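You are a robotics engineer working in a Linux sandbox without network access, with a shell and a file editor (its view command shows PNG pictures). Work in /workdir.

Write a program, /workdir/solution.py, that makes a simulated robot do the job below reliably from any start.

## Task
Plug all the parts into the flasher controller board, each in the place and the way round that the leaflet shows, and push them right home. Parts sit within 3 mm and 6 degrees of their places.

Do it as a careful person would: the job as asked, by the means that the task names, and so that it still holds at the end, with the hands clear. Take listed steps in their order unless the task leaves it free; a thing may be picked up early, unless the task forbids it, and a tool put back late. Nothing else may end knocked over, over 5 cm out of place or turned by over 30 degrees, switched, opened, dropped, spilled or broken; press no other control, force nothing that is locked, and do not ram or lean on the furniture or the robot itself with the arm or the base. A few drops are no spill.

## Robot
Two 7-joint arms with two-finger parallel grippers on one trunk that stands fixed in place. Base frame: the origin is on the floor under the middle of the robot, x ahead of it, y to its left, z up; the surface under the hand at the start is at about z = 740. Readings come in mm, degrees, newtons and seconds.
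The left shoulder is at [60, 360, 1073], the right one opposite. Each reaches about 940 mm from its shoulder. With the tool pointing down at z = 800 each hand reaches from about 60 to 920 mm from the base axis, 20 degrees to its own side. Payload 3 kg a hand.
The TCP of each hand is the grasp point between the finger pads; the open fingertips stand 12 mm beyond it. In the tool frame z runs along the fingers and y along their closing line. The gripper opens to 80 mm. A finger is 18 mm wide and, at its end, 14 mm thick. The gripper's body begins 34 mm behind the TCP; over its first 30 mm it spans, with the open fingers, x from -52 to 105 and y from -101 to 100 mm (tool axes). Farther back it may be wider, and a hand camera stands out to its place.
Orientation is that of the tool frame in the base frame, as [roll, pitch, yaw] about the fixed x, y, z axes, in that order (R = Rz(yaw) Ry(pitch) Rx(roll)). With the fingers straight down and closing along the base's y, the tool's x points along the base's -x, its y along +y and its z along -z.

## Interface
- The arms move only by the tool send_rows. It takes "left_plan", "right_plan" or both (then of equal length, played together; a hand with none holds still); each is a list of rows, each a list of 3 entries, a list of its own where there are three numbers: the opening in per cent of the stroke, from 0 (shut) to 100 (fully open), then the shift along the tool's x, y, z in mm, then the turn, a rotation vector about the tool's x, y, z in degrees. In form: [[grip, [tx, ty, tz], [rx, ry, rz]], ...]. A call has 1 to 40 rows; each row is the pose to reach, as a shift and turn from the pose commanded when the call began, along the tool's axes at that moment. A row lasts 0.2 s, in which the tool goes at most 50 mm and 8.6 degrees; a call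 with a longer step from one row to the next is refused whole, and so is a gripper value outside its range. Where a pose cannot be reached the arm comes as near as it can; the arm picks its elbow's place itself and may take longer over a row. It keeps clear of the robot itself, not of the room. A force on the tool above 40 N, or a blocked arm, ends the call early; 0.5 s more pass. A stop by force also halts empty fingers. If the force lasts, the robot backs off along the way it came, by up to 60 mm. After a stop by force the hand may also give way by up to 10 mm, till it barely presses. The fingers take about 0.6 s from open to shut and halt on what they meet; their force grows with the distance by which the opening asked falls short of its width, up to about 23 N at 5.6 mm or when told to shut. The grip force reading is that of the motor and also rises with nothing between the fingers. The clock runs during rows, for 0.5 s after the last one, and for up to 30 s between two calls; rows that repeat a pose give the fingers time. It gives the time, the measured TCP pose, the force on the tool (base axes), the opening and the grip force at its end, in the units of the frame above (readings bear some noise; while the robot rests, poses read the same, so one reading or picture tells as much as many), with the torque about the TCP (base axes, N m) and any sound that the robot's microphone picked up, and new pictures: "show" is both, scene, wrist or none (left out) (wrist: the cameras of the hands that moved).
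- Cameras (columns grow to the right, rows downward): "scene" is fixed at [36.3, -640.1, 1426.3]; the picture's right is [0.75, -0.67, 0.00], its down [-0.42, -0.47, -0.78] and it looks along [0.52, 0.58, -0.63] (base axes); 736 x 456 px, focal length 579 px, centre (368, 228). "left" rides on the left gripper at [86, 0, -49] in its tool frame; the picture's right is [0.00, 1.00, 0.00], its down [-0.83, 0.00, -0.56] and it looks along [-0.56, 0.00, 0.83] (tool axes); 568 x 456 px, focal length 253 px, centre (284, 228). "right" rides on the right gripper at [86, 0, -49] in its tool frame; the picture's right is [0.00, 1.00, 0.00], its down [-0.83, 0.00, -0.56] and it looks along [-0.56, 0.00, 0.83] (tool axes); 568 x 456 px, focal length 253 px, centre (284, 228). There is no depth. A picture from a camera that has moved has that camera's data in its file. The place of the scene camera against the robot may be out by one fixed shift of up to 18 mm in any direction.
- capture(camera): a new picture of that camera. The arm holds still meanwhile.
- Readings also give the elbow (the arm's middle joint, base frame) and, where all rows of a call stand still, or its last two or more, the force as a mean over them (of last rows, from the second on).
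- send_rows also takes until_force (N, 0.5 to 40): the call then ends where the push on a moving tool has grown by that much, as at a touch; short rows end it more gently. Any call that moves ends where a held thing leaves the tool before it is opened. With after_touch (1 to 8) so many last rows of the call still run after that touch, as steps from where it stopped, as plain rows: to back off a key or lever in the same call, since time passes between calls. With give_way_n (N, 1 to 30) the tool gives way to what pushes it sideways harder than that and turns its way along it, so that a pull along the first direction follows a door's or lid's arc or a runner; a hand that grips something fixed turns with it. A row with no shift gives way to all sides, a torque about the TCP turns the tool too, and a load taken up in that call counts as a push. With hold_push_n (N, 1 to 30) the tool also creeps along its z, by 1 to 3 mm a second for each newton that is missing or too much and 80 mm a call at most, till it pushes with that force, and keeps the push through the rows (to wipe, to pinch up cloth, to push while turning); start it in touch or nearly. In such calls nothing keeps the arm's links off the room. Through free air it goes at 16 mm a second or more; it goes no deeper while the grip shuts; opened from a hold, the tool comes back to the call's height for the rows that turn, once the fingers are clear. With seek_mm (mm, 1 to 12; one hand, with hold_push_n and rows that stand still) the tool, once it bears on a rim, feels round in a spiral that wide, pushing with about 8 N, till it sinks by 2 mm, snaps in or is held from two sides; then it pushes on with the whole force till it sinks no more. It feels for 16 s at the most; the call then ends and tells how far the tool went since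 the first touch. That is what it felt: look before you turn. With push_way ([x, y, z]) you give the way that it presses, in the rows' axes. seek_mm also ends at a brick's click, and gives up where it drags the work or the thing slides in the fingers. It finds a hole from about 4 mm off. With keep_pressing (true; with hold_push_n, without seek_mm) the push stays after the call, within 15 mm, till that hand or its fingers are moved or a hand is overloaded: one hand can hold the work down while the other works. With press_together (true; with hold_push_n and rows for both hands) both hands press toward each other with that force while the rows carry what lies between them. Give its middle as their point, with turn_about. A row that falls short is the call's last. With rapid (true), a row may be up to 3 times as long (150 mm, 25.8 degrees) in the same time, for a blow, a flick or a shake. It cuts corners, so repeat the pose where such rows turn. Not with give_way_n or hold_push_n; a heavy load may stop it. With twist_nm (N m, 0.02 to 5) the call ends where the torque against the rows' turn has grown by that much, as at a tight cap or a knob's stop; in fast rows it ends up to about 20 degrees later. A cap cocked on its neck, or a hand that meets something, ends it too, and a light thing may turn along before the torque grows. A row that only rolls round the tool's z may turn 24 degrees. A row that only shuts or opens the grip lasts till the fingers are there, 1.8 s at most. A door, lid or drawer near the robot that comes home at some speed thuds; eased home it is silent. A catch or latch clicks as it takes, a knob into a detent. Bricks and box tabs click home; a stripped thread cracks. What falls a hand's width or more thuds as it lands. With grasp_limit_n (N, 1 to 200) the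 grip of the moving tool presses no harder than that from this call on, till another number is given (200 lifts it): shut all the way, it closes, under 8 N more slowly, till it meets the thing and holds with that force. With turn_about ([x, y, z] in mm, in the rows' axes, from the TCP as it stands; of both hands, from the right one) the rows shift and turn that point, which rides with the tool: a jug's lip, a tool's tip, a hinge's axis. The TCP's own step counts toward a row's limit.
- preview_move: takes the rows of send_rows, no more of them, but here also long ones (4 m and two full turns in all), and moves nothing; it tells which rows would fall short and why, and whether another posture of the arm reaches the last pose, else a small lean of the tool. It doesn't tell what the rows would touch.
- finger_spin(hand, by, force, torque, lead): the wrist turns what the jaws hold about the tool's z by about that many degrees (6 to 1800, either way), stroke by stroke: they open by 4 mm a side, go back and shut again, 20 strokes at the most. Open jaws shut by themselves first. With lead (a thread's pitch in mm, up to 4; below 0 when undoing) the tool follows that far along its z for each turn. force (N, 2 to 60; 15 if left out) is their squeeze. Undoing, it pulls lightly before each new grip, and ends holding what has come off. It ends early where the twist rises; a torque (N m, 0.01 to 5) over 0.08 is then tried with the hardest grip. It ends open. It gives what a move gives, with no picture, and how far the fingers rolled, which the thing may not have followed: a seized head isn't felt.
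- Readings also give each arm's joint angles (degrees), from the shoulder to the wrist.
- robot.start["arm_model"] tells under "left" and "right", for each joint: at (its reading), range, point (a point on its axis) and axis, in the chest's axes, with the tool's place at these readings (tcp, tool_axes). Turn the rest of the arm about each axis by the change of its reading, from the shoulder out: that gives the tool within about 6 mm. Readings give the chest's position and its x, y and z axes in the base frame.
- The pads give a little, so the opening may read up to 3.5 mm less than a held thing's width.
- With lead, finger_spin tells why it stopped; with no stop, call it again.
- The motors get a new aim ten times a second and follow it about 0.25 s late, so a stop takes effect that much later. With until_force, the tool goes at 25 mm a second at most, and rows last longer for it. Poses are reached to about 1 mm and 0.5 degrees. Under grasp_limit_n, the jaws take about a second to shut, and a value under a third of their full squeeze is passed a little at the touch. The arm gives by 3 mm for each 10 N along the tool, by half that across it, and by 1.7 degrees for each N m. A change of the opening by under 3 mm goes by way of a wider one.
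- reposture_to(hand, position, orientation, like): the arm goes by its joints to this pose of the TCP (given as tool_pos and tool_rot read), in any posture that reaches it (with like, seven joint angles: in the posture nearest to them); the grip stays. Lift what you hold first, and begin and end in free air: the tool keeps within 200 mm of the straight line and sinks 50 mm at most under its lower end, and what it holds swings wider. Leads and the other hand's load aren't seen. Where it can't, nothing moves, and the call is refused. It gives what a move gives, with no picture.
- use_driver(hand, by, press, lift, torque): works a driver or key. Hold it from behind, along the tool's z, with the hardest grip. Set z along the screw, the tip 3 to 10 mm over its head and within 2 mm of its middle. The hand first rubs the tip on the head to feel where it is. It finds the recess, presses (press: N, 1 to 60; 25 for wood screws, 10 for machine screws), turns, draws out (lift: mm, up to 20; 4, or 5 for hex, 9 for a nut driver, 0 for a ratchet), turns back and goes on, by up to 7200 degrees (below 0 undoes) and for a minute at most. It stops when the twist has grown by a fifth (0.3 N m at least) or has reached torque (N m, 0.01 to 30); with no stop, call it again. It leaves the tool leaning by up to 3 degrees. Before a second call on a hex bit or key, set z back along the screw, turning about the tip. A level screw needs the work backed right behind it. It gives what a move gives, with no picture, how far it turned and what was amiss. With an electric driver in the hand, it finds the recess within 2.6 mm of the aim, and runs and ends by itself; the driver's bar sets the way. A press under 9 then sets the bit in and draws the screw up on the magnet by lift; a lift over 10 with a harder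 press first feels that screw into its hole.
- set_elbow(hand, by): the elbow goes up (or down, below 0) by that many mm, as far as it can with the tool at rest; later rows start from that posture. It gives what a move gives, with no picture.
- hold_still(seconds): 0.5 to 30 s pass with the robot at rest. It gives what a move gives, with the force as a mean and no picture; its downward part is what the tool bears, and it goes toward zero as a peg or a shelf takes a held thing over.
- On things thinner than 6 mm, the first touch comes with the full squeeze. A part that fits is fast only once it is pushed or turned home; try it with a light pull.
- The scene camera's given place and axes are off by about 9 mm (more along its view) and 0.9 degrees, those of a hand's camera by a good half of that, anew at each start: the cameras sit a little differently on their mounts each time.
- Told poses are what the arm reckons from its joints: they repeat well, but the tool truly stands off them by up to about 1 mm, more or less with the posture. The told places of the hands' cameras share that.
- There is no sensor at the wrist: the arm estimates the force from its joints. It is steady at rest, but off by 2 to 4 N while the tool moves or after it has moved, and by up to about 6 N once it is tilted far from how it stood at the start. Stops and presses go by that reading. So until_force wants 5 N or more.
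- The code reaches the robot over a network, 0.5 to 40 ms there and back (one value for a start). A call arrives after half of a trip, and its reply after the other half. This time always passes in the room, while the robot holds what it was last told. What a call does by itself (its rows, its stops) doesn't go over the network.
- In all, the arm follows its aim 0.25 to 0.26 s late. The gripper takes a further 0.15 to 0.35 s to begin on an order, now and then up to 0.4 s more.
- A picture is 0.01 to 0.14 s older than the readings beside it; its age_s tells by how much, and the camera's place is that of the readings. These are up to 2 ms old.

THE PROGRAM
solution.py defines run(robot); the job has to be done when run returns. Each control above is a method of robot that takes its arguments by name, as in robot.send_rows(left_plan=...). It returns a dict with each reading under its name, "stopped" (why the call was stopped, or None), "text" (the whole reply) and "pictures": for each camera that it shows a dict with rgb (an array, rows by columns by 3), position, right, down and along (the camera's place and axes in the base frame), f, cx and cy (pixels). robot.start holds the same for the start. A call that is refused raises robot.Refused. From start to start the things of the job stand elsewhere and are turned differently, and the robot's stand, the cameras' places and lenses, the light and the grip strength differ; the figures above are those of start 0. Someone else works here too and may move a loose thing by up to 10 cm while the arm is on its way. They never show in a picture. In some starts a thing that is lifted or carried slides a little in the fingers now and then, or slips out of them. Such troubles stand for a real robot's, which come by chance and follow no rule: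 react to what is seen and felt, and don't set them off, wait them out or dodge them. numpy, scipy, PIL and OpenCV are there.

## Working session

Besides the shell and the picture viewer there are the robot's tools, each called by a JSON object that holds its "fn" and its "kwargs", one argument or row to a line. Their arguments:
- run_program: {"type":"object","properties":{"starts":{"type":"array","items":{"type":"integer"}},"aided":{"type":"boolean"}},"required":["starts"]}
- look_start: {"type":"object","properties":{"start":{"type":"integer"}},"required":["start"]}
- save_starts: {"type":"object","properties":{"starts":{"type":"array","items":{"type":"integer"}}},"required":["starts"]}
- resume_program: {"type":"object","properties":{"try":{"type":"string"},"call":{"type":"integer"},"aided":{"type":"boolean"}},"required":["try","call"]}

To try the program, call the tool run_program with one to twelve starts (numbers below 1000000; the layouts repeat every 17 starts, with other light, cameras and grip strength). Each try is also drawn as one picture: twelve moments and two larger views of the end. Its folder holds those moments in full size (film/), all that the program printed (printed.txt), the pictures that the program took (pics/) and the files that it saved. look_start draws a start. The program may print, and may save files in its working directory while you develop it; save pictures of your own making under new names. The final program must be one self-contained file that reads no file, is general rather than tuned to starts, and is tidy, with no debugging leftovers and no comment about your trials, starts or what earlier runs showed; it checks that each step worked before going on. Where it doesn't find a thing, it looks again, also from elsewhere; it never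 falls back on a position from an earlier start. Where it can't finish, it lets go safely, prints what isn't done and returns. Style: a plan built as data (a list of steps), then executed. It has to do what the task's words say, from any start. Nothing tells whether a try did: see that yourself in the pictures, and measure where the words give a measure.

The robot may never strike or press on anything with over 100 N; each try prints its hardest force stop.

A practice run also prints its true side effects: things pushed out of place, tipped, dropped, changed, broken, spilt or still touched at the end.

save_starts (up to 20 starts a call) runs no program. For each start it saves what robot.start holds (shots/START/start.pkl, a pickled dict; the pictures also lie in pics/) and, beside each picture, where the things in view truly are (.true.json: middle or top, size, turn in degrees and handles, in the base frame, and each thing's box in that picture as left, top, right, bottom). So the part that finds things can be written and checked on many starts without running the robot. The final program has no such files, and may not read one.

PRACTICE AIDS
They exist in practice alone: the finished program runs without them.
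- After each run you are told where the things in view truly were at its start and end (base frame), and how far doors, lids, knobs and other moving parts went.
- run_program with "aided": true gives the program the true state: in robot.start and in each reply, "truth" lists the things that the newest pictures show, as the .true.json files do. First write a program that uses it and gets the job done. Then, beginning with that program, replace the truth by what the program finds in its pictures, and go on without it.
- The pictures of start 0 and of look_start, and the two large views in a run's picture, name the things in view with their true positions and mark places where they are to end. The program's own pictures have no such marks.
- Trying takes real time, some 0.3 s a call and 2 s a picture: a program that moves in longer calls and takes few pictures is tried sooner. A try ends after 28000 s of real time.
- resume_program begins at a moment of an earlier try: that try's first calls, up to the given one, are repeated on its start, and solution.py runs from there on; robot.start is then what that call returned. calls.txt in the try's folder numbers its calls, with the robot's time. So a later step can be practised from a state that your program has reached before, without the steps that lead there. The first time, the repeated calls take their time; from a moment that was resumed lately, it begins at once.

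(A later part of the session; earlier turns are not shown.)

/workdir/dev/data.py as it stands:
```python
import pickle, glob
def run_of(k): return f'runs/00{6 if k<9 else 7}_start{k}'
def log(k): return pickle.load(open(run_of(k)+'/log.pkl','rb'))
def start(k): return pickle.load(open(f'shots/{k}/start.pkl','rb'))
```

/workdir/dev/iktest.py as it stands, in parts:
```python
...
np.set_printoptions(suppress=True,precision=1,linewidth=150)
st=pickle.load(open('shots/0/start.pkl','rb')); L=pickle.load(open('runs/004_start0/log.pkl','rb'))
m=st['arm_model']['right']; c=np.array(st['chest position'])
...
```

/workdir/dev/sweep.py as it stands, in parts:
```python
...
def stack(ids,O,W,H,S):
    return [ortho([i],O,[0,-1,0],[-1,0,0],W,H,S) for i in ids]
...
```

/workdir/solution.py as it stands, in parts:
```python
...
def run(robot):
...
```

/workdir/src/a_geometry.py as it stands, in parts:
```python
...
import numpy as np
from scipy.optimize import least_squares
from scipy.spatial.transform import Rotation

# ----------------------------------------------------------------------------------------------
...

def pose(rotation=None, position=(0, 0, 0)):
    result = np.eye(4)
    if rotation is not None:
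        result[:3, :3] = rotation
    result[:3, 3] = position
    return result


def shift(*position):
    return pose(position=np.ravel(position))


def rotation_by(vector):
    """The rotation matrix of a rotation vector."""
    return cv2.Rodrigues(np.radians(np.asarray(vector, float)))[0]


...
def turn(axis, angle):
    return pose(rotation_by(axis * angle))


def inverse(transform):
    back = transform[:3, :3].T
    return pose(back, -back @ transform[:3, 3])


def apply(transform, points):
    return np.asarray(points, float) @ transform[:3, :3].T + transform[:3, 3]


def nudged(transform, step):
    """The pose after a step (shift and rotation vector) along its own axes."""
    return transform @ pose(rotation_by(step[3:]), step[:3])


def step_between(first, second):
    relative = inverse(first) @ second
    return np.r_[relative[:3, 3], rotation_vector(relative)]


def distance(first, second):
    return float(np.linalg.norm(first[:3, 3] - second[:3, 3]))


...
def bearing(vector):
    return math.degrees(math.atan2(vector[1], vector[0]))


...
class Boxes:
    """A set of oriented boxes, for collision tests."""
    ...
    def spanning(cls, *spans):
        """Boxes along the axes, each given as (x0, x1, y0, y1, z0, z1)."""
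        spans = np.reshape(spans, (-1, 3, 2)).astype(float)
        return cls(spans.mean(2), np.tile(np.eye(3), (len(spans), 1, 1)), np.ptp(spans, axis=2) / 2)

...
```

View /workdir/tmp/a.png

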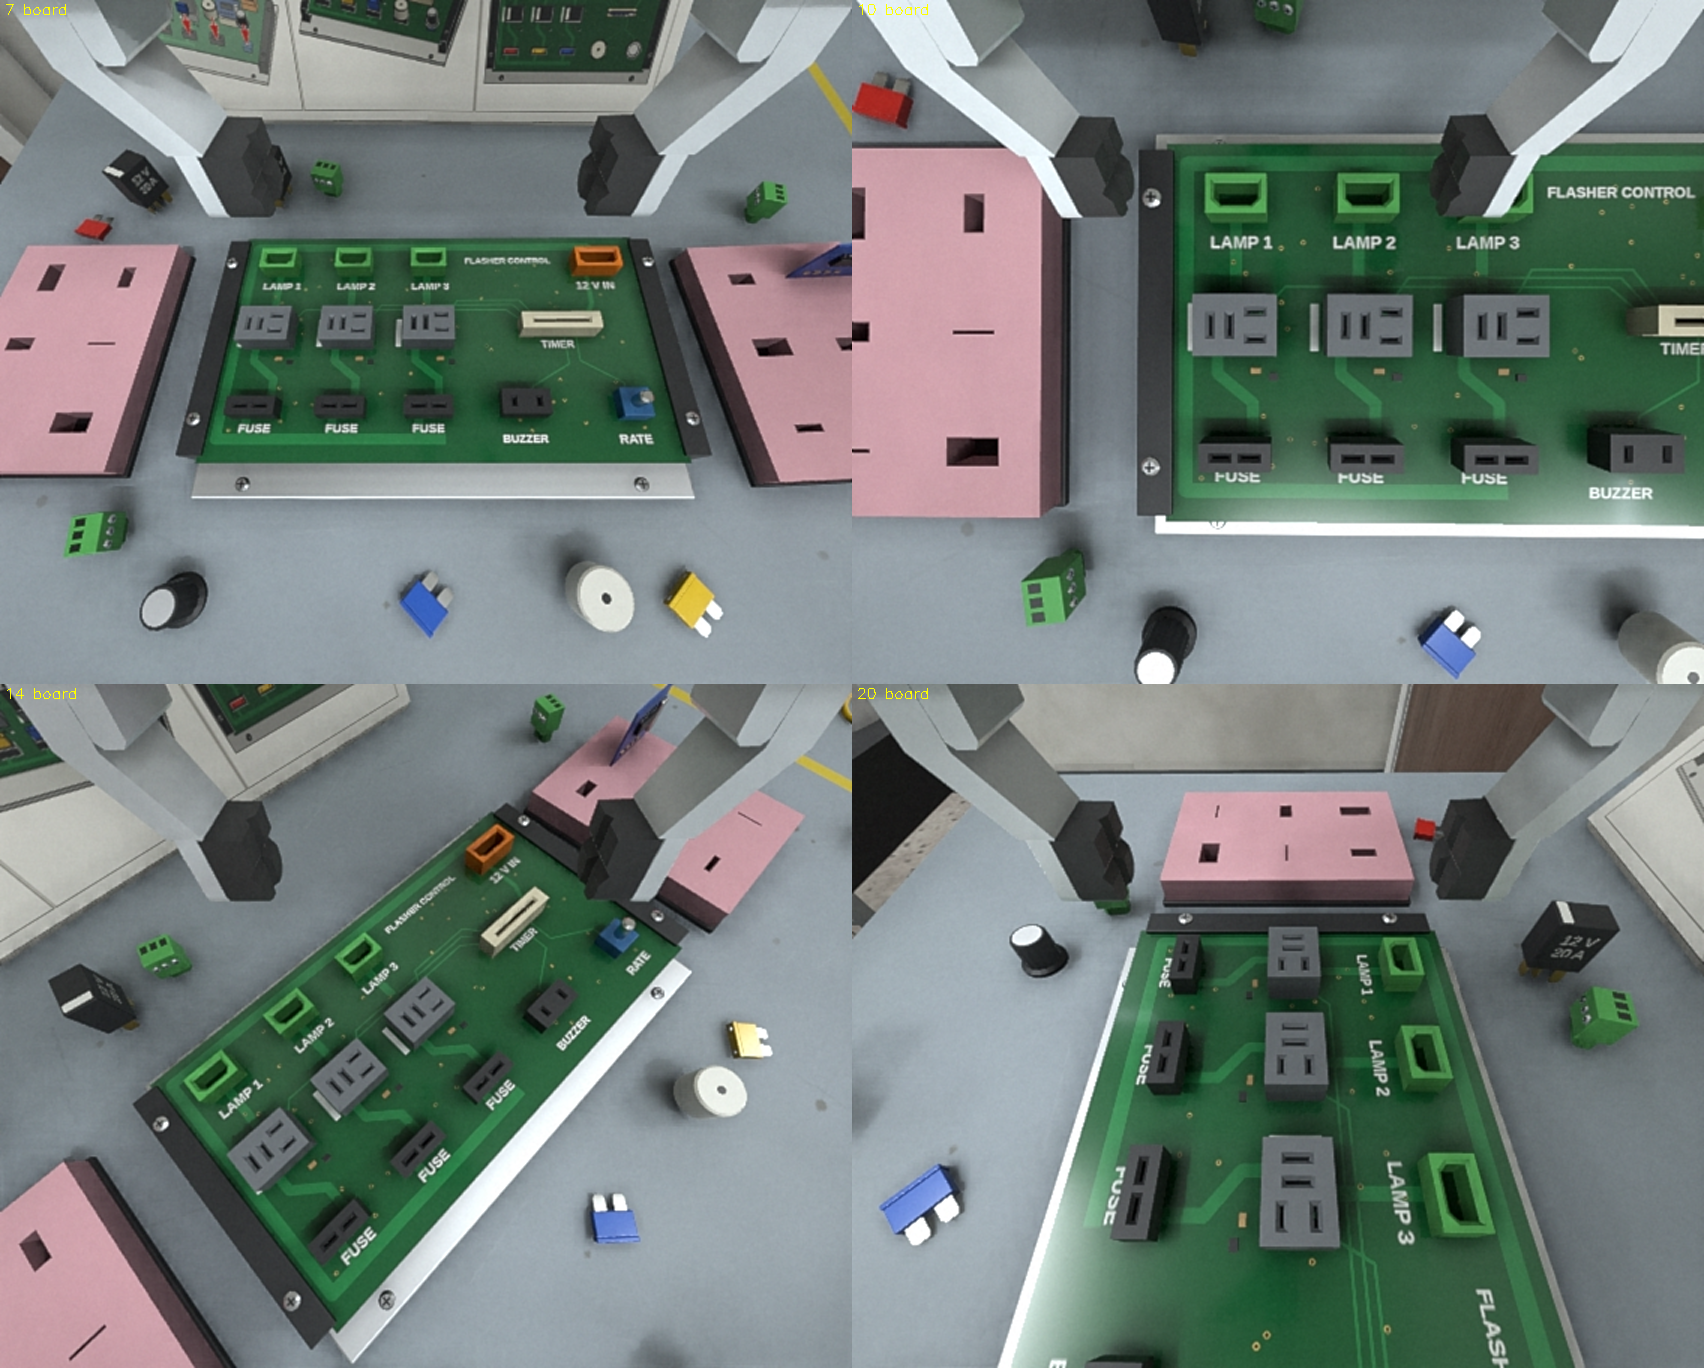

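```bash
cd /workdir && python3 - <<'E'
s=open('src/a_geometry.py').read()
s=s.replace("from scipy.optimize import least_squares\n","from scipy.optimize import least_squares\nfrom scipy.spatial import ConvexHull\n")
s=s.replace('''def distance(first, second):''','''def adjoint(transform):
    """Takes a small step along a frame's own axes to the frame in which its pose is given."""
    rotation = transform[:3, :3]
    lever = np.radians(np.cross(transform[:3, 3], rotation.T).T)
    return np.block([[rotation, lever], [np.zeros((3, 3)), rotation]])


def unit(vectors):
    return vectors / (np.linalg.norm(vectors, axis=-1, keepdims=True) + 1e-12)


def dot(first, second):
    return np.sum(first * second, axis=-1)


def distance(first, second):''')
open('src/a_geometry.py','w').write(s)
E
cat > src/b_shapes.py <<'E'


# ----------------------------------------------------------------------------------------------
# Shapes
# ----------------------------------------------------------------------------------------------

# Each material's colour where the bench looks (140, 140, 140), and how widely its shade varies.
PALETTE = {
    "bench": (140, 140, 140, 0.12), "black": (42, 40, 38, 0.35), "white": (205, 200, 185, 0.25),
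    "metal": (165, 160, 150, 0.45), "grey": (95, 95, 95, 0.3), "pink": (200, 145, 155, 0.3),
    "laminate": (32, 85, 45, 0.3), "green": (68, 135, 62, 0.3), "orange": (200, 100, 35, 0.3),
    "red": (175, 35, 28, 0.3), "yellow": (210, 165, 25, 0.3), "blue": (42, 75, 165, 0.3),
    "navy": (38, 55, 110, 0.3), "teal": (40, 90, 135, 0.3), "brass": (130, 105, 45, 0.45),
    "cream": (205, 190, 155, 0.3), "tape": (200, 172, 62, 0.2), "unknown": (90, 90, 90, 1.0),
}
MATERIAL = {name: number for number, name in enumerate(PALETTE)}


class Solid:
    """A convex body of one material, its edges rounded by a radius."""

    def __init__(self, corners, material, rounding=0.0):
        self.corners, self.material, self.rounding = np.array(corners, float), material, rounding
        hull = ConvexHull(self.corners)
        planes, face = np.unique(hull.equations.round(5) + 0.0, axis=0, return_inverse=True)
        self.normals, self.offsets = planes[:, :3], -planes[:, 3]
        self.edges = [(*np.intersect1d(hull.simplices[a], hull.simplices[b]), face[a], face[b])
                      for a, others in enumerate(hull.neighbors) for b in others if face[a] < face[b]]
        self.low, self.high = self.corners.min(0), self.corners.max(0)
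        self.centre, self.radius = (self.low + self.high) / 2, np.linalg.norm(self.high - self.low) / 2

    def at(self, transform):
        return Solid(apply(transform, self.corners), self.material, self.rounding)


def block(x, y, z, material, rounding=0.0):
    """A box; each extent is a pair of bounds, or a width about 0."""
    spans = [span if np.ndim(span) else (-span / 2, span / 2) for span in (x, y, z)]
    return Solid(list(itertools.product(*spans)), material, rounding)


def about(middle, width):
    return middle - width / 2, middle + width / 2


def drum(radii, heights, material, sides=24):
    """A round body about z, with a radius for each height."""
    angles = np.linspace(0, 2 * np.pi, sides, endpoint=False)
    return Solid([(radius * math.cos(a), radius * math.sin(a), z)
                  for radius, z in zip(itertools.cycle(radii), heights) for a in angles], material)


def mark(x, y, z, material):
    """A patch of colour, or the mouth of a hole, on a face that looks up."""
    return block(x, y, (z - 0.05, z + 0.05), material)


def blade(width, length, material):
    """A flat contact that hangs from the origin, broad along x, with a tapered end."""
    outline = [(width / 2, 0), (width / 2, 1.5 - length), (width / 2 - 1, -length)]
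    return Solid([(side * x, y, z) for x, z in outline for side in (-1, 1) for y in (-0.4, 0.4)], material)


class Model:
    """Solids that belong together, with points spread along their edges."""

    def __init__(self, solids, spacing=1.0):
        self.solids = solids
        self.corners = np.vstack([solid.corners for solid in solids])
        self.centre = (self.corners.min(0) + self.corners.max(0)) / 2
        self.radius = np.linalg.norm(self.corners - self.centre, axis=1).max()
        self.materials = np.array([MATERIAL[solid.material] for solid in solids] + [-1])
        bulky = [solid for solid in solids if min(solid.high - solid.low) > 0.5]
        self.boxes = Boxes.spanning(*(np.c_[solid.low, solid.high] for solid in bulky))
        rows = []
        for number, solid in enumerate(solids):
            for first, second, face, other in solid.edges:
                start, way = solid.corners[first], solid.corners[second] - solid.corners[first]
                length = np.linalg.norm(way)
                count = min(max(round(length / spacing), 1), 40)
                rows += [(*(start + way * (k + 0.5) / count), *(way / length), *solid.normals[face],
                          *solid.normals[other], min(length / count, spacing), solid.rounding, number)
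                         for k in range(count if length > 0.5 else 0)]
        self.edge_points = np.array(rows)

    def cast(self, eyes, rays):
        """For rays of unit length: how far each goes, the solid it meets (or -1) and the normal there."""
        eyes = np.broadcast_to(eyes, rays.shape)
        depth, met, normal = np.full(len(rays), np.inf), np.full(len(rays), -1), np.zeros(rays.shape)
        ahead = dot(self.centre - eyes, rays)
        close = np.flatnonzero(dot(self.centre - eyes, self.centre - eyes) - ahead ** 2 < self.radius ** 2)
        if not len(close):
            return depth, met, normal
        eyes, rays = eyes[close], rays[close]
        eye_along, eye_square = dot(eyes, rays), dot(eyes, eyes)
        for number, solid in enumerate(self.solids):
            centre = solid.centre
            miss = centre @ centre - 2 * eyes @ centre + eye_square - (rays @ centre - eye_along) ** 2
            some = np.flatnonzero(miss < solid.radius ** 2)
            if not len(some):
                continue
            slope = solid.normals @ rays[some].T + 1e-12
            cut = (solid.offsets[:, None] - solid.normals @ eyes[some].T) / slope
            enter, leave = np.where(slope < 0, cut, -np.inf), np.where(slope > 0, cut, np.inf).min(0)
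            near = enter.max(0)
            hit = (near > 0) & (near < leave) & (near < depth[close[some]])
            index = close[some[hit]]
            depth[index], met[index], normal[index] = near[hit], number, solid.normals[enter[:, hit].argmax(0)]
        return depth, met, normal


@dataclass(eq=False)
class Thing:
    """A model at a pose; doubt is the covariance of a step along the pose's own axes."""
    model: Model
    pose: np.ndarray
    doubt: np.ndarray = None

    @property
    def centre(self):
        return apply(self.pose, self.model.centre)

    @property
    def boxes(self):
        return self.model.boxes.at(self.pose)


def doubt_of(where, sigmas, frame=None):
    """A pose's covariance, from deviations along a frame's axes: the base's, put at the pose, if none."""
    frame = shift(where[:3, 3]) if frame is None else frame
    spread = adjoint(inverse(where) @ frame) * np.asarray(sigmas, float)
    return spread @ spread.T


def cast(things, eye, rays):
    """How far rays go among things, and the material (-1 for none) and normal that they meet."""
    depth, material, normal = np.full(len(rays), np.inf), np.full(len(rays), -1), np.zeros(rays.shape)
    for thing in things:
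        rotation = thing.pose[:3, :3]
        reached, met, facing = thing.model.cast((eye - thing.pose[:3, 3]) @ rotation, rays @ rotation)
        nearer = reached < depth
        depth[nearer], material[nearer] = reached[nearer], thing.model.materials[met[nearer]]
        normal[nearer] = facing[nearer] @ rotation.T
    return depth, material, normal
E
cat > src/c_kit.py <<'E'


# ----------------------------------------------------------------------------------------------
# The kit. A part's origin is where it bears on its socket; at home its axes are the board's:
# x to the right, y to the back, z up.
# ----------------------------------------------------------------------------------------------

def plug_model(poles, material):
    width = 5.08 * poles + 1
    places = 5.08 * (np.arange(poles) - (poles - 1) / 2)
    half = width / 2 - 1.8
    outline = [(half, 3), (half, -1), (half - 2, -3)]
    stub = [(side * (x - cut), y - math.copysign(cut, y), z)
            for x, y in outline for side in (-1, 1) for z, cut in ((0, 0), (-7, 0), (-8, 0.6))]
    screw = drum([1.8], (0, 0.8), "metal", 10).at(turn(X, 90))
    return Model([block(width, 13, (0, 15), material, 0.4), Solid(stub, material)]
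                 + [screw.at(shift(x, -6.5, 9.5)) for x in places]
                 + [mark(about(x, 3.2), about(2, 4.2), 15, "black") for x in places])


def relay_model():
    contact = blade(6.3, 11, "brass")
    thin = blade(4.8, 11, "brass")
    return Model([block(23, 15.5, (0, 26), "black", 0.6), mark(about(-8.5, 4), 13, 26, "white")]
                 + [contact.at(shift(x, 0, 0) @ turn(Z, 90)) for x in (-7.5, -1.5)]
                 + [thin.at(shift(6.5, y, 0)) for y in (-4.2, 4.2)])


def card_model():
    return Model([block(40, 1.6, (0, 31), "navy"), block(27, 1.6, (-9, 0), "brass"),
                  block((-12, 8), (-4, -0.8), (14, 23), "black"),
                  block((12, 16), (-4, -0.8), (6, 20), "metal", 1.0)])


def fuse_model(material):
    contact = blade(5.2, 7, "metal")
    return Model([block(18.6, 4.2, (0, 10.5), material, 0.3), block(19.1, 5, (10.5, 12), material, 0.3)]
                 + [contact.at(shift(x, 0, 0)) for x in (-4.65, 4.65)])


def buzzer_model():
    contact = blade(4, 8, "metal").at(turn(Z, 90))
    return Model([drum((11.5, 11.5, 10.5), (0, 15, 16), "white", 32), drum([2], (15.95, 16.05), "black", 12)]
                 + [contact.at(shift(x, 0, 0)) for x in (-6, 6)])


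def knob_model():
    return Model([drum([10.5], (0, 3), "black"), drum((9, 8), (3, 17.5), "black"),
                  drum([6.7], (17.5, 18), "white")])


def plug_socket(width, material):
    return [block(width, 13, (-9, 0), material), mark(width - 5, 8, 0, "black")]


RELAY_SOCKET = ([block(26.4, 19.3, (-12, 0), "grey"), mark(about(-17, 2), 16, -12, "white")]
                + [mark(about(x, 1.6), 7, 0, "black") for x in (-7.5, -1.5)]
                + [mark(about(6.5, 5.5), about(y, 1.6), 0, "black") for y in (-4.2, 4.2)])
FUSE_SOCKET = [block(23.3, 8.8, (-9, 0), "black")]
COLUMNS = (-90, -48, -6)

# Each socket: where its part's origin belongs on the board, and its solids about that point.
SOCKETS = {
    "12 V IN": ((86, 44, 9), plug_socket(25, "orange")),
    "TIMER": ((62, 2, 10), [block(41, 9.6, (-10, 0), "cream"), mark(28, 2, 0, "black")]),
    "BUZZER": ((40, -38, 8.5), [block(23, 12, (-8.5, 0), "black")]),
    "RATE": ((92, -38, 7), [block(12, 12, (-7, 0), "teal"), drum([3], (0, 10), "metal", 12)]),
    **{f"LAMP {k}": ((x, 44, 9), plug_socket(20, "green")) for k, x in enumerate(COLUMNS, 1)},
    **{f"RELAY {k}": ((x, 2, 12), RELAY_SOCKET) for k, x in enumerate(COLUMNS, 1)},
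    **{f"FUSE {k}": ((x, -40, 9), FUSE_SOCKET) for k, x in enumerate(COLUMNS, 1)},
}

BOARD_HEIGHT = 26.8
BOARD = Model([block(230, 130, (-1.6, 0), "laminate"),
               block(250, 160, (-BOARD_HEIGHT, 6 - BOARD_HEIGHT), "metal", 1.0),
               block((-126, -113), 130, (6 - BOARD_HEIGHT, 2), "black"),
               block((113, 126), 130, (6 - BOARD_HEIGHT, 2), "black")]
              + [solid.at(shift(place)) for place, solids in SOCKETS.values() for solid in solids], 2.0)
HOLDER = Model([block(96, 136, (3, 17), "pink"), block(100, 140, (0, 3), "black")], 3.0)
BENCH = Model([block(4000, 4000, (-30, 0), "bench")], 500.0)
E
cat > src/d_vision.py <<'E'


# ----------------------------------------------------------------------------------------------
# Pictures, and fitting models to them
# ----------------------------------------------------------------------------------------------

def colour_features(rgb):
    """Two axes of hue and saturation, and the logarithm of brightness."""
    red, green, blue = np.moveaxis(np.asarray(rgb, np.float32), -1, 0)
    level = (red + green + blue) / 3 + 20
    return np.stack([(red - green) / level, (red + green - 2 * blue) / (1.73 * level), np.log(level)], -1)


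def colour_classes():
    """Each material's mean features, and a matrix that turns an offset from them into deviations."""
    means = colour_features([colour[:3] for colour in PALETTE.values()])
    scales = []
    for (name, (*_, shade)), mean in zip(PALETTE.items(), means):
        saturation, hue = math.hypot(*mean[:2]), bearing(mean)
        least = {"bench": 0.025, "black": 0.07, "unknown": 0.5}.get(name, 0.04)
        sigmas = least + 0.13 * saturation, least + 0.04 * saturation, shade
        scales.append(rotation_by(Z * hue) / sigmas)
    return means, np.array(scales, np.float32)


CLASS_MEANS, CLASS_SCALES = colour_classes()


def likelihoods(features):
    """How likely features are for each material, along a new last axis."""
    flat = features.reshape(-1, 3)
    result = np.empty((len(flat), len(PALETTE)), np.float32)
    for number, (mean, scale) in enumerate(zip(CLASS_MEANS, CLASS_SCALES)):
        offset = (flat - mean) @ scale
        result[:, number] = np.linalg.det(scale) / (1 + np.einsum("ij,ij->i", offset, offset) / 7) ** 5
    return result.reshape(*features.shape[:-1], -1)


def hand_shape(opening):
    """What the hand hides from its own camera, in the tool's axes and a little too large."""
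    half = opening / 2 - 1
    solids = [block(66, 210, (-130, -33), "unknown")]
    for side in (-1, 1):
        tip = itertools.product((-10.5, 10.5), (side * half, side * (half + 17)), (-9, 13.5))
        root = [(x, side * (half + out), z) for x in (-12.5, 12.5)
                for out, z in ((4, -7), (18, -3), (31, -22), (31, -34), (4, -34))]
        solids += [Solid(list(tip), "unknown"), Solid(root, "unknown")]
    return Model(solids, 100.0)


class Picture:
    """A picture from a hand's camera. The camera has a mount (its pose on the tool) and a tint."""

    def __init__(self, shot, camera, tool, opening):
        self.raw, self.camera, self.tool = shot["rgb"], camera, tool
        self.focal, self.middle = shot["f"], np.array([shot["cx"], shot["cy"]]) - 0.5
        self.size = np.array(self.raw.shape[1::-1])
        self.hand = Thing(hand_shape(opening), tool)
        self.colours = self.raw.astype(np.float32) / camera.tint
        self.colours *= 140 / self.bench_level()[..., None]
        self.features = colour_features(cv2.GaussianBlur(self.colours, (0, 0), 0.5))

    @property
    def pose(self):
        return self.tool @ self.camera.mount

    @property
    def eye(self):
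        return self.pose[:3, 3]

    def bench_level(self):
        """How bright the bench is, or would be, around each pixel."""
        small = cv2.resize(self.colours, None, fx=0.25, fy=0.25, interpolation=cv2.INTER_AREA)
        features, level = colour_features(small), small.mean(2)
        plain = (np.hypot(features[..., 0], features[..., 1]) < 0.035) & (level > 55)
        usual = np.median(level[plain]) if plain.sum() > 50 else 140.0
        weight = (plain & (level > 0.5 * usual) & (level < 1.5 * usual)).astype(np.float32)
        weight = cv2.erode(weight, np.ones((2, 2)))
        local = (cv2.GaussianBlur(level * weight, (0, 0), 6) + 0.05 * usual) / (
            cv2.GaussianBlur(weight, (0, 0), 6) + 0.05)
        return cv2.resize(local.astype(np.float32), tuple(self.size))

    def project(self, points):
        local = apply(inverse(self.pose), points)
        return self.middle + self.focal * local[..., :2] / np.maximum(local[..., 2:], 1)

    def rays(self, pixels):
        flat = (np.asarray(pixels, float) - self.middle) / self.focal
        return unit(np.concatenate([flat, np.ones_like(flat[..., :1])], -1)) @ self.pose[:3, :3].T

    def on_level(self, pixels, height):
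        """Where the rays of pixels come down to a height."""
        rays = self.rays(pixels)
        return self.eye + rays * (height - self.eye[2]) / np.minimum(rays[..., 2:], -1e-3)

    def inside(self, pixels, margin=0):
        return np.all((pixels >= margin) & (pixels <= self.size - 1 - margin), axis=-1)

    def scale(self, point):
        """Pixels to a mm at a point."""
        return self.focal / max(apply(inverse(self.pose), point)[2], 1)

    def shares(self, pixels):
        """How the belief about each pixel is shared among the materials."""
        likely = likelihoods(sample(self.features, pixels))
        return likely / likely.sum(-1, keepdims=True)


def sample(image, pixels):
    """An image's values between its pixels, for an array of places."""
    flat = np.asarray(pixels, np.float32).reshape(-1, 2)
    padded = np.pad(flat, ((0, -len(flat) % 256), (0, 0))).reshape(-1, 256, 2)
    values = cv2.remap(image, padded, None, cv2.INTER_LINEAR, borderMode=cv2.BORDER_REPLICATE)
    return values.reshape(-1, *image.shape[2:])[:len(flat)].reshape(*np.shape(pixels)[:-1], *image.shape[2:])


@dataclass
class Edges:
    """Points on the edges that a model shows in a picture, and the way across each in the picture."""
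    points: np.ndarray
    pixels: np.ndarray
    across: np.ndarray
    weight: np.ndarray
    inner: np.ndarray
    outer: np.ndarray


def visible_edges(picture, thing, others):
    table = thing.model.edge_points
    eye = apply(inverse(thing.pose), picture.eye)
    sight = unit(table[:, :3] - eye)
    first, second = dot(table[:, 6:9], sight) < 0, dot(table[:, 9:12], sight) < 0
    crease = first & second & (dot(table[:, 6:9], table[:, 9:12]) < 0.6)
    keep = ((first != second) | crease) & picture.inside(picture.project(apply(thing.pose, table[:, :3])), 6)
    table, sight, crease = table[keep], sight[keep], crease[keep]
    along, corner = table[:, 3:6], table[:, 6:9] + table[:, 9:12]
    outward = unit(np.cross(along, sight))
    outward *= np.where(dot(outward, corner) < 0, -1, 1)[:, None]
    points = table[:, :3] + table[:, 13:14] * (np.where(crease[:, None], unit(corner), outward) - corner)
    world, ahead, aside = (apply(thing.pose, points + way) for way in (0, 0.1 * along, 0.1 * outward))
    pixels = picture.project(world)
    tangent = picture.project(ahead) - pixels
    across = unit(tangent)[:, ::-1] * (1, -1)
    across *= np.sign(dot(across, picture.project(aside) - pixels))[:, None]

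    rays = picture.rays(np.concatenate([pixels - 1.6 * across, pixels + 1.6 * across]))
    depth, material, normal = cast([*others, picture.hand, thing], picture.eye, rays)
    met = thing.model.cast(eye, rays[:len(pixels)] @ thing.pose[:3, :3])[1]
    (inner_depth, outer_depth), (inner, outer) = depth.reshape(2, -1), material.reshape(2, -1)
    reach = np.linalg.norm(world - picture.eye, axis=1)
    slack = 1 + 4 * reach / picture.focal
    differ = (inner != outer) | (dot(*normal.reshape(2, -1, 3)) < 0.6)
    good = ((met == table[:, 14]) & (np.minimum(inner_depth, outer_depth) > reach - slack) & differ
            & (inner == thing.model.materials[met]) & (outer != MATERIAL["unknown"]))
    weight = np.minimum(table[:, 12] * np.linalg.norm(tangent, axis=1) / 0.25, 1)
    weight *= np.where(inner == outer, 0.35, 1)
    return Edges(*(values[good] for values in (points, pixels, across, weight, inner, outer)))


def find_edges(picture, edges, reach):
    """How far across each edge the picture shows it, in pixels, and how clearly (0 to 1)."""
    steps = np.arange(-reach - 2, reach + 2.1, 0.5)
    line = edges.pixels[:, None] + steps[:, None] * edges.across[:, None]
    side = edges.across[:, None, ::-1] * (1, -1)
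    profile = sum(sample(picture.colours, line + k * side) for k in (-0.8, 0, 0.8)) / 3
    slope = np.linalg.norm(profile[:, 5:-1] - profile[:, 1:-5], axis=2)
    level = (profile[:, 5:-1] + profile[:, 1:-5]).mean(2)[:, 1:-1] / 2
    before, here, after = slope[:, :-2], slope[:, 1:-1], slope[:, 2:]
    rows = np.arange(len(line))
    likely = likelihoods(colour_features(profile))
    share = np.sqrt(likely[rows, :, edges.inner] / likely.max(2))
    proper = share[:, :-8] * np.where((edges.inner == edges.outer)[:, None], 1, 1 - 0.6 * share[:, 8:])
    contrast = here / (here + 10 + 0.15 * level) * (0.3 + 0.7 * proper)
    merit = np.where((here > before) & (here >= after), contrast, 0) * np.exp(-0.7 * (steps[4:-4] / reach) ** 2)
    best = rows, merit.argmax(1)
    bend = np.minimum(before[best] - 2 * here[best] + after[best], -1e-6)
    fraction = np.clip((before[best] - after[best]) / (2 * bend), -0.5, 0.5)
    return steps[4:-4][best[1]] + 0.5 * fraction, np.where(merit[best] > 0, contrast[best], 0)


def edge_slopes(picture, where, edges):
    """By how many pixels each edge moves across for a step of the model."""
    to_camera = inverse(picture.pose) @ where
    local = apply(to_camera, edges.points)
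    pull = np.c_[edges.across, -dot(edges.across, local[:, :2]) / local[:, 2]] * picture.focal / local[:, 2:]
    pull = pull @ to_camera[:3, :3]
    return np.c_[pull, np.radians(np.cross(edges.points, pull))]


def fit(guess, pictures, others, reaches=(5, 3, 2, 1.5)):
    """The thing, moved within its doubt to where its edges lie on those of the pictures."""
    thing, known = guess, np.linalg.inv(guess.doubt)
    for reach in reaches:
        slopes, offsets, weights = [np.zeros((0, 6))], [[]], [[]]
        for picture in pictures:
            edges = visible_edges(picture, thing, others)
            if len(edges.points):
                offset, clarity = find_edges(picture, edges, reach)
                slopes.append(edge_slopes(picture, thing.pose, edges))
                offsets.append(offset)
                weights.append(edges.weight * clarity * 3)
        slopes, offsets, weights = np.vstack(slopes), np.concatenate(offsets), np.concatenate(weights)
        pull_back, step = known @ step_between(guess.pose, thing.pose), np.zeros(6)
        for width in reach * np.array([1, 0.6, 0.4, 0.3, 0.3]):
            weighted = slopes.T * (weights / (1 + ((offsets - slopes @ step) / width) ** 2))
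            doubt = np.linalg.inv(weighted @ slopes + known)
            step = doubt @ (weighted @ offsets - pull_back)
        thing = Thing(guess.model, nudged(thing.pose, step), doubt)
    return thing


def edge_support(thing, pictures, others):
    """How clearly the pictures show the thing's edges where they should be (0 to 1)."""
    found, total = 0.0, 3.0
    for picture in pictures:
        edges = visible_edges(picture, thing, others)
        if len(edges.points):
            offset, clarity = find_edges(picture, edges, 1.5)
            found += edges.weight @ (clarity * np.exp(-0.5 * (offset / 0.7) ** 2))
            total += edges.weight.sum()
    return found / total
E
cat > dev/build.sh <<'E'
#!/bin/bash
cd /workdir && cat src/*.py > tmp/sol.py && if [ "$1" = install ]; then cat tmp/sol.py $2 > solution.py; fi
E
chmod +x dev/build.sh
cat > dev/vt.py <<'E'
import sys, os, pickle, time, subprocess
os.chdir('/workdir'); subprocess.run(['dev/build.sh']); sys.path[:0]=['tmp','dev']
import sol
from sol import *
from data import *
np.set_printoptions(suppress=True,precision=2,linewidth=170)
def told(p): return pose(np.array([p['right'],p['down'],p['along']]).T,p['position'])
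def ortho(T):
    T=T.copy(); T[:3,:3]=Rotation.from_matrix(T[:3,:3]).as_matrix(); return T
NOM=pose(np.array([[0,1,0],[-math.cos(math.radians(34.2)),0,-math.sin(math.radians(34.2))],[-math.sin(math.radians(34.2)),0,math.cos(math.radians(34.2))]]).T,(86,0,-49))
class Cam:
    def __init__(s,tint=(1,1,1)): s.mount=NOM.copy(); s.tint=np.array(tint,np.float32)
def mkpic(e,cam):
    return Picture(e['pic'],cam,ortho(told(e['pic']))@inverse(NOM),e['state'][e['cam']+'_width'])
def overlay(pic,things,others=(),sc=3,crop=None,found=False,raw=True):
    im=np.ascontiguousarray(pic.raw[...,::-1]) if raw else np.clip(pic.colours[...,::-1],0,255).astype(np.uint8)
    if crop is None: crop=(0,0,*pic.size)
    elif isinstance(crop,(int,float)):
        c=pic.project(things[0].centre).astype(int); crop=(c[0]-crop,c[1]-crop,c[0]+crop,c[1]+crop)
    x0,y0,x1,y1=map(int,crop)
    im=cv2.warpAffine(im,np.float32([[sc,0,(0.5-x0)*sc-0.5],[0,sc,(0.5-y0)*sc-0.5]]),(int((x1-x0)*sc),int((y1-y0)*sc)),flags=cv2.INTER_CUBIC)
    for t in things:
        e=visible_edges(pic,t,[o for o in list(others)+list(things) if o is not t and not (o.model is t.model and distance(o.pose,t.pose)<8)])
        if not len(e.points): continue
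        for p in e.pixels: cv2.circle(im,tuple(np.int32(((p-(x0,y0)+.5)*sc-.5)*8)),6,(255,0,255),-1,cv2.LINE_AA,3)
        if found:
            o,c=find_edges(pic,e,2)
            for p,cc in zip(e.pixels+o[:,None]*e.across,c):
                if cc>.1: cv2.circle(im,tuple(np.int32(((p-(x0,y0)+.5)*sc-.5)*8)),4,(255,255,0),-1,cv2.LINE_AA,3)
    return np.ascontiguousarray(im[::-1,::-1])
def sheet(ims,cols,out='tmp/a.png',labels=None):
    H=max(i.shape[0] for i in ims);W=max(i.shape[1] for i in ims)
    ims=[cv2.copyMakeBorder(i,0,H-i.shape[0],0,W-i.shape[1],0) for i in ims]
    for i,l in zip(ims,labels or []): cv2.putText(i,str(l),(3,13),0,0.45,(0,255,255),1)
    while len(ims)%cols: ims.append(ims[0]*0)
    cv2.imwrite(out,np.vstack([np.hstack(ims[i:i+cols]) for i in range(0,len(ims),cols)]))
TABLE=Thing(BENCH,shift(0,0,740))
E
cat > dev/t1.py <<'E'
from vt import *
L=pickle.load(open('runs/004_start0/log.pkl','rb'))
cam=Cam((0.925,1,1.045)); cam.mount=nudged(NOM,np.array([-0.22,0.61,-0.9,0.12,0.57,-0.03]))
B=shift(533.2,-79.6,766.8)@turn(Z,-90)
ims=[]
for i in (7,20):
    t=time.time(); p=mkpic(L[i],cam); t1=time.time()
    b=fit(Thing(BOARD,B,doubt_of(B,[5,5,5,2,2,2])),[p],[TABLE]); print(t1-t,time.time()-t1,step_between(B,b.pose),np.sqrt(np.diag(b.doubt)),edge_support(b,[p],[TABLE]))
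    ims.append(overlay(p,[b],[TABLE],3,(0,0,568,330),True))
sheet(ims,1)
E
cd dev && python3 t1.py
```

```text
0.032488107681274414 0.0893559455871582 [-0.07  0.19 -0.45 -0.02  0.01  0.01] [0.05 0.04 0.08 0.09 0.06 0.03] 0.3779805514701509
0.014491558074951172 0.06139707565307617 [-0.4  -0.06 -0.09  0.13 -0.24  0.03] [0.04 0.04 0.09 0.05 0.08 0.03] 0.34855724100613844
```

View /workdir/tmp/a.png

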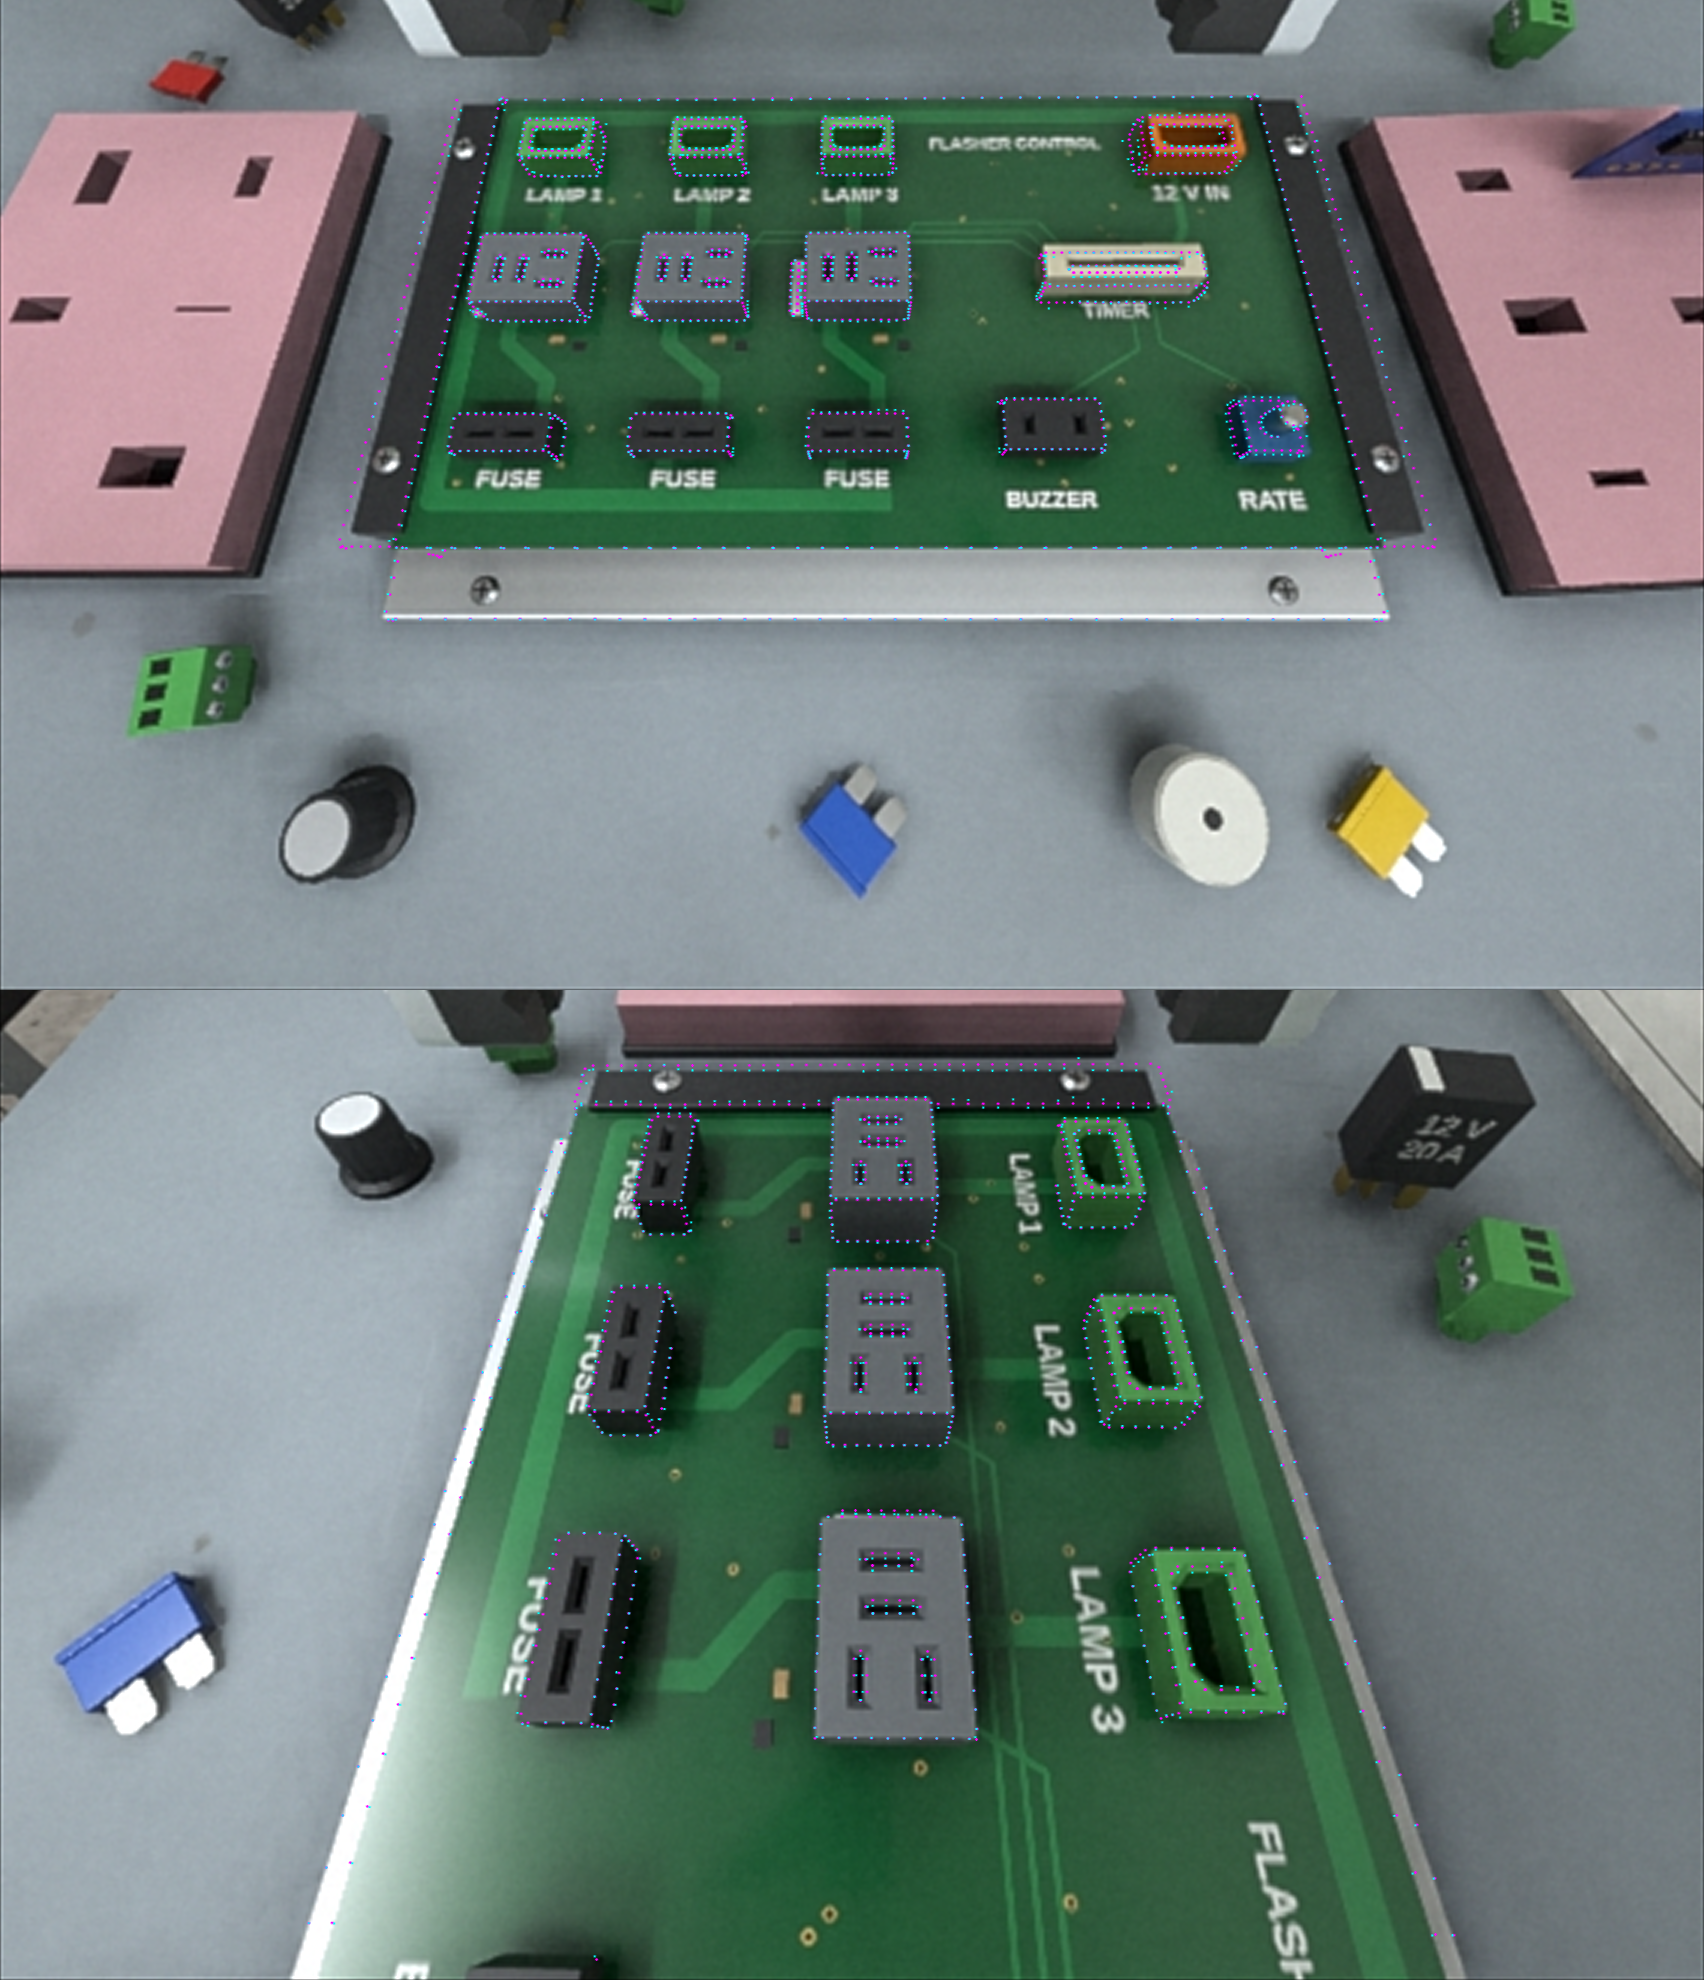

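```bash
cd /workdir && cat > dev/refine.py <<'E'
from vt import *
from scipy.spatial import cKDTree
def refine(model,groups,reach=2.5,sig=1.0,show=None,names=None):
    """groups: list of (thing, pictures, others, prior doubt). Prints offsets of planes."""
    T=model.edge_points; tree=cKDTree(T[:,:3]); base=np.cumsum([0]+[len(s.normals) for s in model.solids]); N=base[-1]
    H=np.eye(N)/sig**2; g=np.zeros(N); rowsall=[]
    for thing,pics,others,doubt in groups:
        Js,Ps,os_,ws=[],[],[],[]
        for p in pics:
            e=visible_edges(p,thing,others)
            if not len(e.points): continue
            o,c=find_edges(p,e,reach); J=edge_slopes(p,thing.pose,e); idx=tree.query(e.points)[1]; P=np.zeros((len(o),N))
            for k,i in enumerate(idx):
                s=int(T[i,14]); sol_=model.solids[s]; M=np.linalg.pinv(np.array([T[i,6:9],T[i,9:12],T[i,3:6]]))
                for j,n in enumerate((T[i,6:9],T[i,9:12])): P[k,base[s]+np.argmax(sol_.normals@n)]=J[k,:3]@M[:,j]
            Js.append(J);Ps.append(P);os_.append(o);ws.append(e.weight*c*3)
        if Js: rowsall.append((np.vstack(Js),np.vstack(Ps),np.concatenate(os_),np.concatenate(ws),np.linalg.inv(doubt)))
    d=np.zeros(N); steps=[np.zeros(6) for _ in rowsall]
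    for width in (2,1.2,.8,.6,.5,.5):
        H=np.eye(N)/sig**2; g=np.zeros(N); keep=[]
        for (J,P,o,w,K),st in zip(rowsall,steps):
            ww=w/(1+((o-J@st-P@d)/width)**2); A=np.linalg.inv((J.T*ww)@J+K); B=(J.T*ww)@P
            H+=(P.T*ww)@P-B.T@A@B; g+=(P.T*ww)@o-B.T@A@((J.T*ww)@o); keep.append((A,B,(J.T*ww)@o))
        d=np.linalg.solve(H,g); steps=[A@(b-B@d) for A,B,b in keep]
    info=np.diag(H)
    for s,sol_ in enumerate(model.solids):
        if show is not None and s not in show: continue
        out=[]
        for ax,nm in zip(np.eye(3),'xyz'):
            v=[]
            for sg in(-1,1):
                k=np.argmax(sol_.normals@ax*sg); 
                if sol_.normals[k]@ax*sg<.9: v.append('   ?  '); continue
                cur=(sol_.low if sg<0 else sol_.high)@ax
                v.append('%.2f%s'%(cur+sg*d[base[s]+k],'' if info[base[s]+k]>30 else '?'))
            out.append(f"{nm} {v[0]} {v[1]}")
        print(s,sol_.material,' | '.join(out))
    return d
E
cat > dev/t2.py <<'E'
from refine import *
L=pickle.load(open('runs/004_start0/log.pkl','rb'))
cam=Cam((0.925,1,1.045)); cam.mount=nudged(NOM,np.array([-0.22,0.61,-0.9,0.12,0.57,-0.03]))
B=shift(533.2,-79.6,766.8)@turn(Z,-90)
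G=[];S=[]
for i in range(6,27):
    p=mkpic(L[i],cam); D=doubt_of(B,[5,5,5,2,2,2])
    b=fit(Thing(BOARD,B,D),[p],[TABLE]); G.append((b,[p],[TABLE],doubt_of(B,[.4,.4,.4,.1,.1,.1]))); S.append(step_between(B,b.pose))
print(np.mean(S,0),np.std(S,0))
refine(BOARD,G,3.5)
E
cd dev && python3 t2.py
```

```text
[ 0.01  0.12 -0.45  0.19  0.02  0.  ] [0.39 0.16 0.37 0.15 0.28 0.06]
0 laminate x -114.82? 116.39? | y -65.08 65.10 | z -0.94? -0.44
1 metal x -125.76 125.90 | y -79.89 79.94 | z -26.80? -20.48
2 black x -124.37 -112.72 | y -64.28 63.61? | z -19.98? 1.57
3 black x 112.51 124.18 | y -63.89 63.83 | z -20.63? 2.04
4 orange x 75.64 99.05 | y 37.63 50.52 | z -0.13 9.76
5 black x 76.04 96.99? | y 40.45 47.52 | z 9.10 8.93
6 cream x 41.85 82.38 | y -0.93 8.69 | z 0.26 10.79
7 black x 47.37? 77.30? | y 2.57 4.82 | z 10.25 9.82
8 black x 28.47 51.58 | y -44.12 -31.97 | z -0.07 9.32
9 teal x 85.26 99.07 | y -45.07 -31.27 | z 0.15 7.66
10 metal x 89.24 95.29 | y -40.90 -35.10 | z 7.89 16.74
11 green x -100.05 -80.50 | y 37.80 50.48 | z -0.32 9.59
12 black x -97.18 -83.25 | y 40.51 47.60 | z 8.89 8.65
13 green x -57.99 -38.45 | y 37.79 50.49 | z -0.25 9.58
14 black x -55.07 -41.07 | y 40.48 47.56 | z 8.84 8.69
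15 green x -15.84 3.66 | y 37.78 50.45 | z -0.27 9.61
16 black x -13.00 1.04 | y 40.47 47.44 | z 8.91 8.87
17 grey x -103.47 -77.04 | y -7.62 11.70 | z -0.23 12.28
18 white x -107.89 -104.97 | y -6.34 10.09 | z -0.22? -0.16
19 black x -98.39 -96.82 | y -1.84 5.24 | z 11.49 11.43
20 black x -92.42 -90.80 | y -2.05 5.26 | z 11.50 11.44
21 black x -86.22 -80.70 | y -3.49 -1.58 | z 11.69? 11.56
22 black x -86.29? -80.52 | y 4.92 6.85 | z 11.92 11.83
23 grey x -61.41 -35.03 | y -7.62 11.71 | z -0.21 12.24
24 white x -65.76 -62.88 | y -6.34 10.04 | z -0.22? -0.14
25 black x -56.40 -54.62 | y -2.05 5.37 | z 11.73 11.58
26 black x -50.39 -48.58 | y -2.08 5.32 | z 11.71 11.61
27 black x -44.74 -38.58 | y -3.58 -1.62 | z 11.83 11.69
28 black x -44.34 -38.53 | y 4.94 6.83 | z 11.76 11.56
29 grey x -19.29 7.03 | y -7.63 11.68 | z -0.20 12.28
30 white x -23.65 -20.87 | y -6.35 10.08 | z -0.27 -0.10
31 black x -14.25 -12.55 | y -2.12 5.33 | z 11.52 11.37
32 black x -8.24 -6.70 | y -1.94 5.33 | z 11.37 11.24
33 black x -2.26 3.33 | y -3.50 -1.65 | z 11.56? 11.45
34 black x -2.32 3.50 | y 4.93 6.81 | z 11.73 11.60
35 black x -101.82 -78.72 | y -44.66 -35.44 | z -0.12 9.63
36 black x -59.77 -36.66 | y -44.62 -35.46 | z -0.07 9.73
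37 black x -17.68 5.46 | y -44.62 -35.46 | z 0.10 9.76
```

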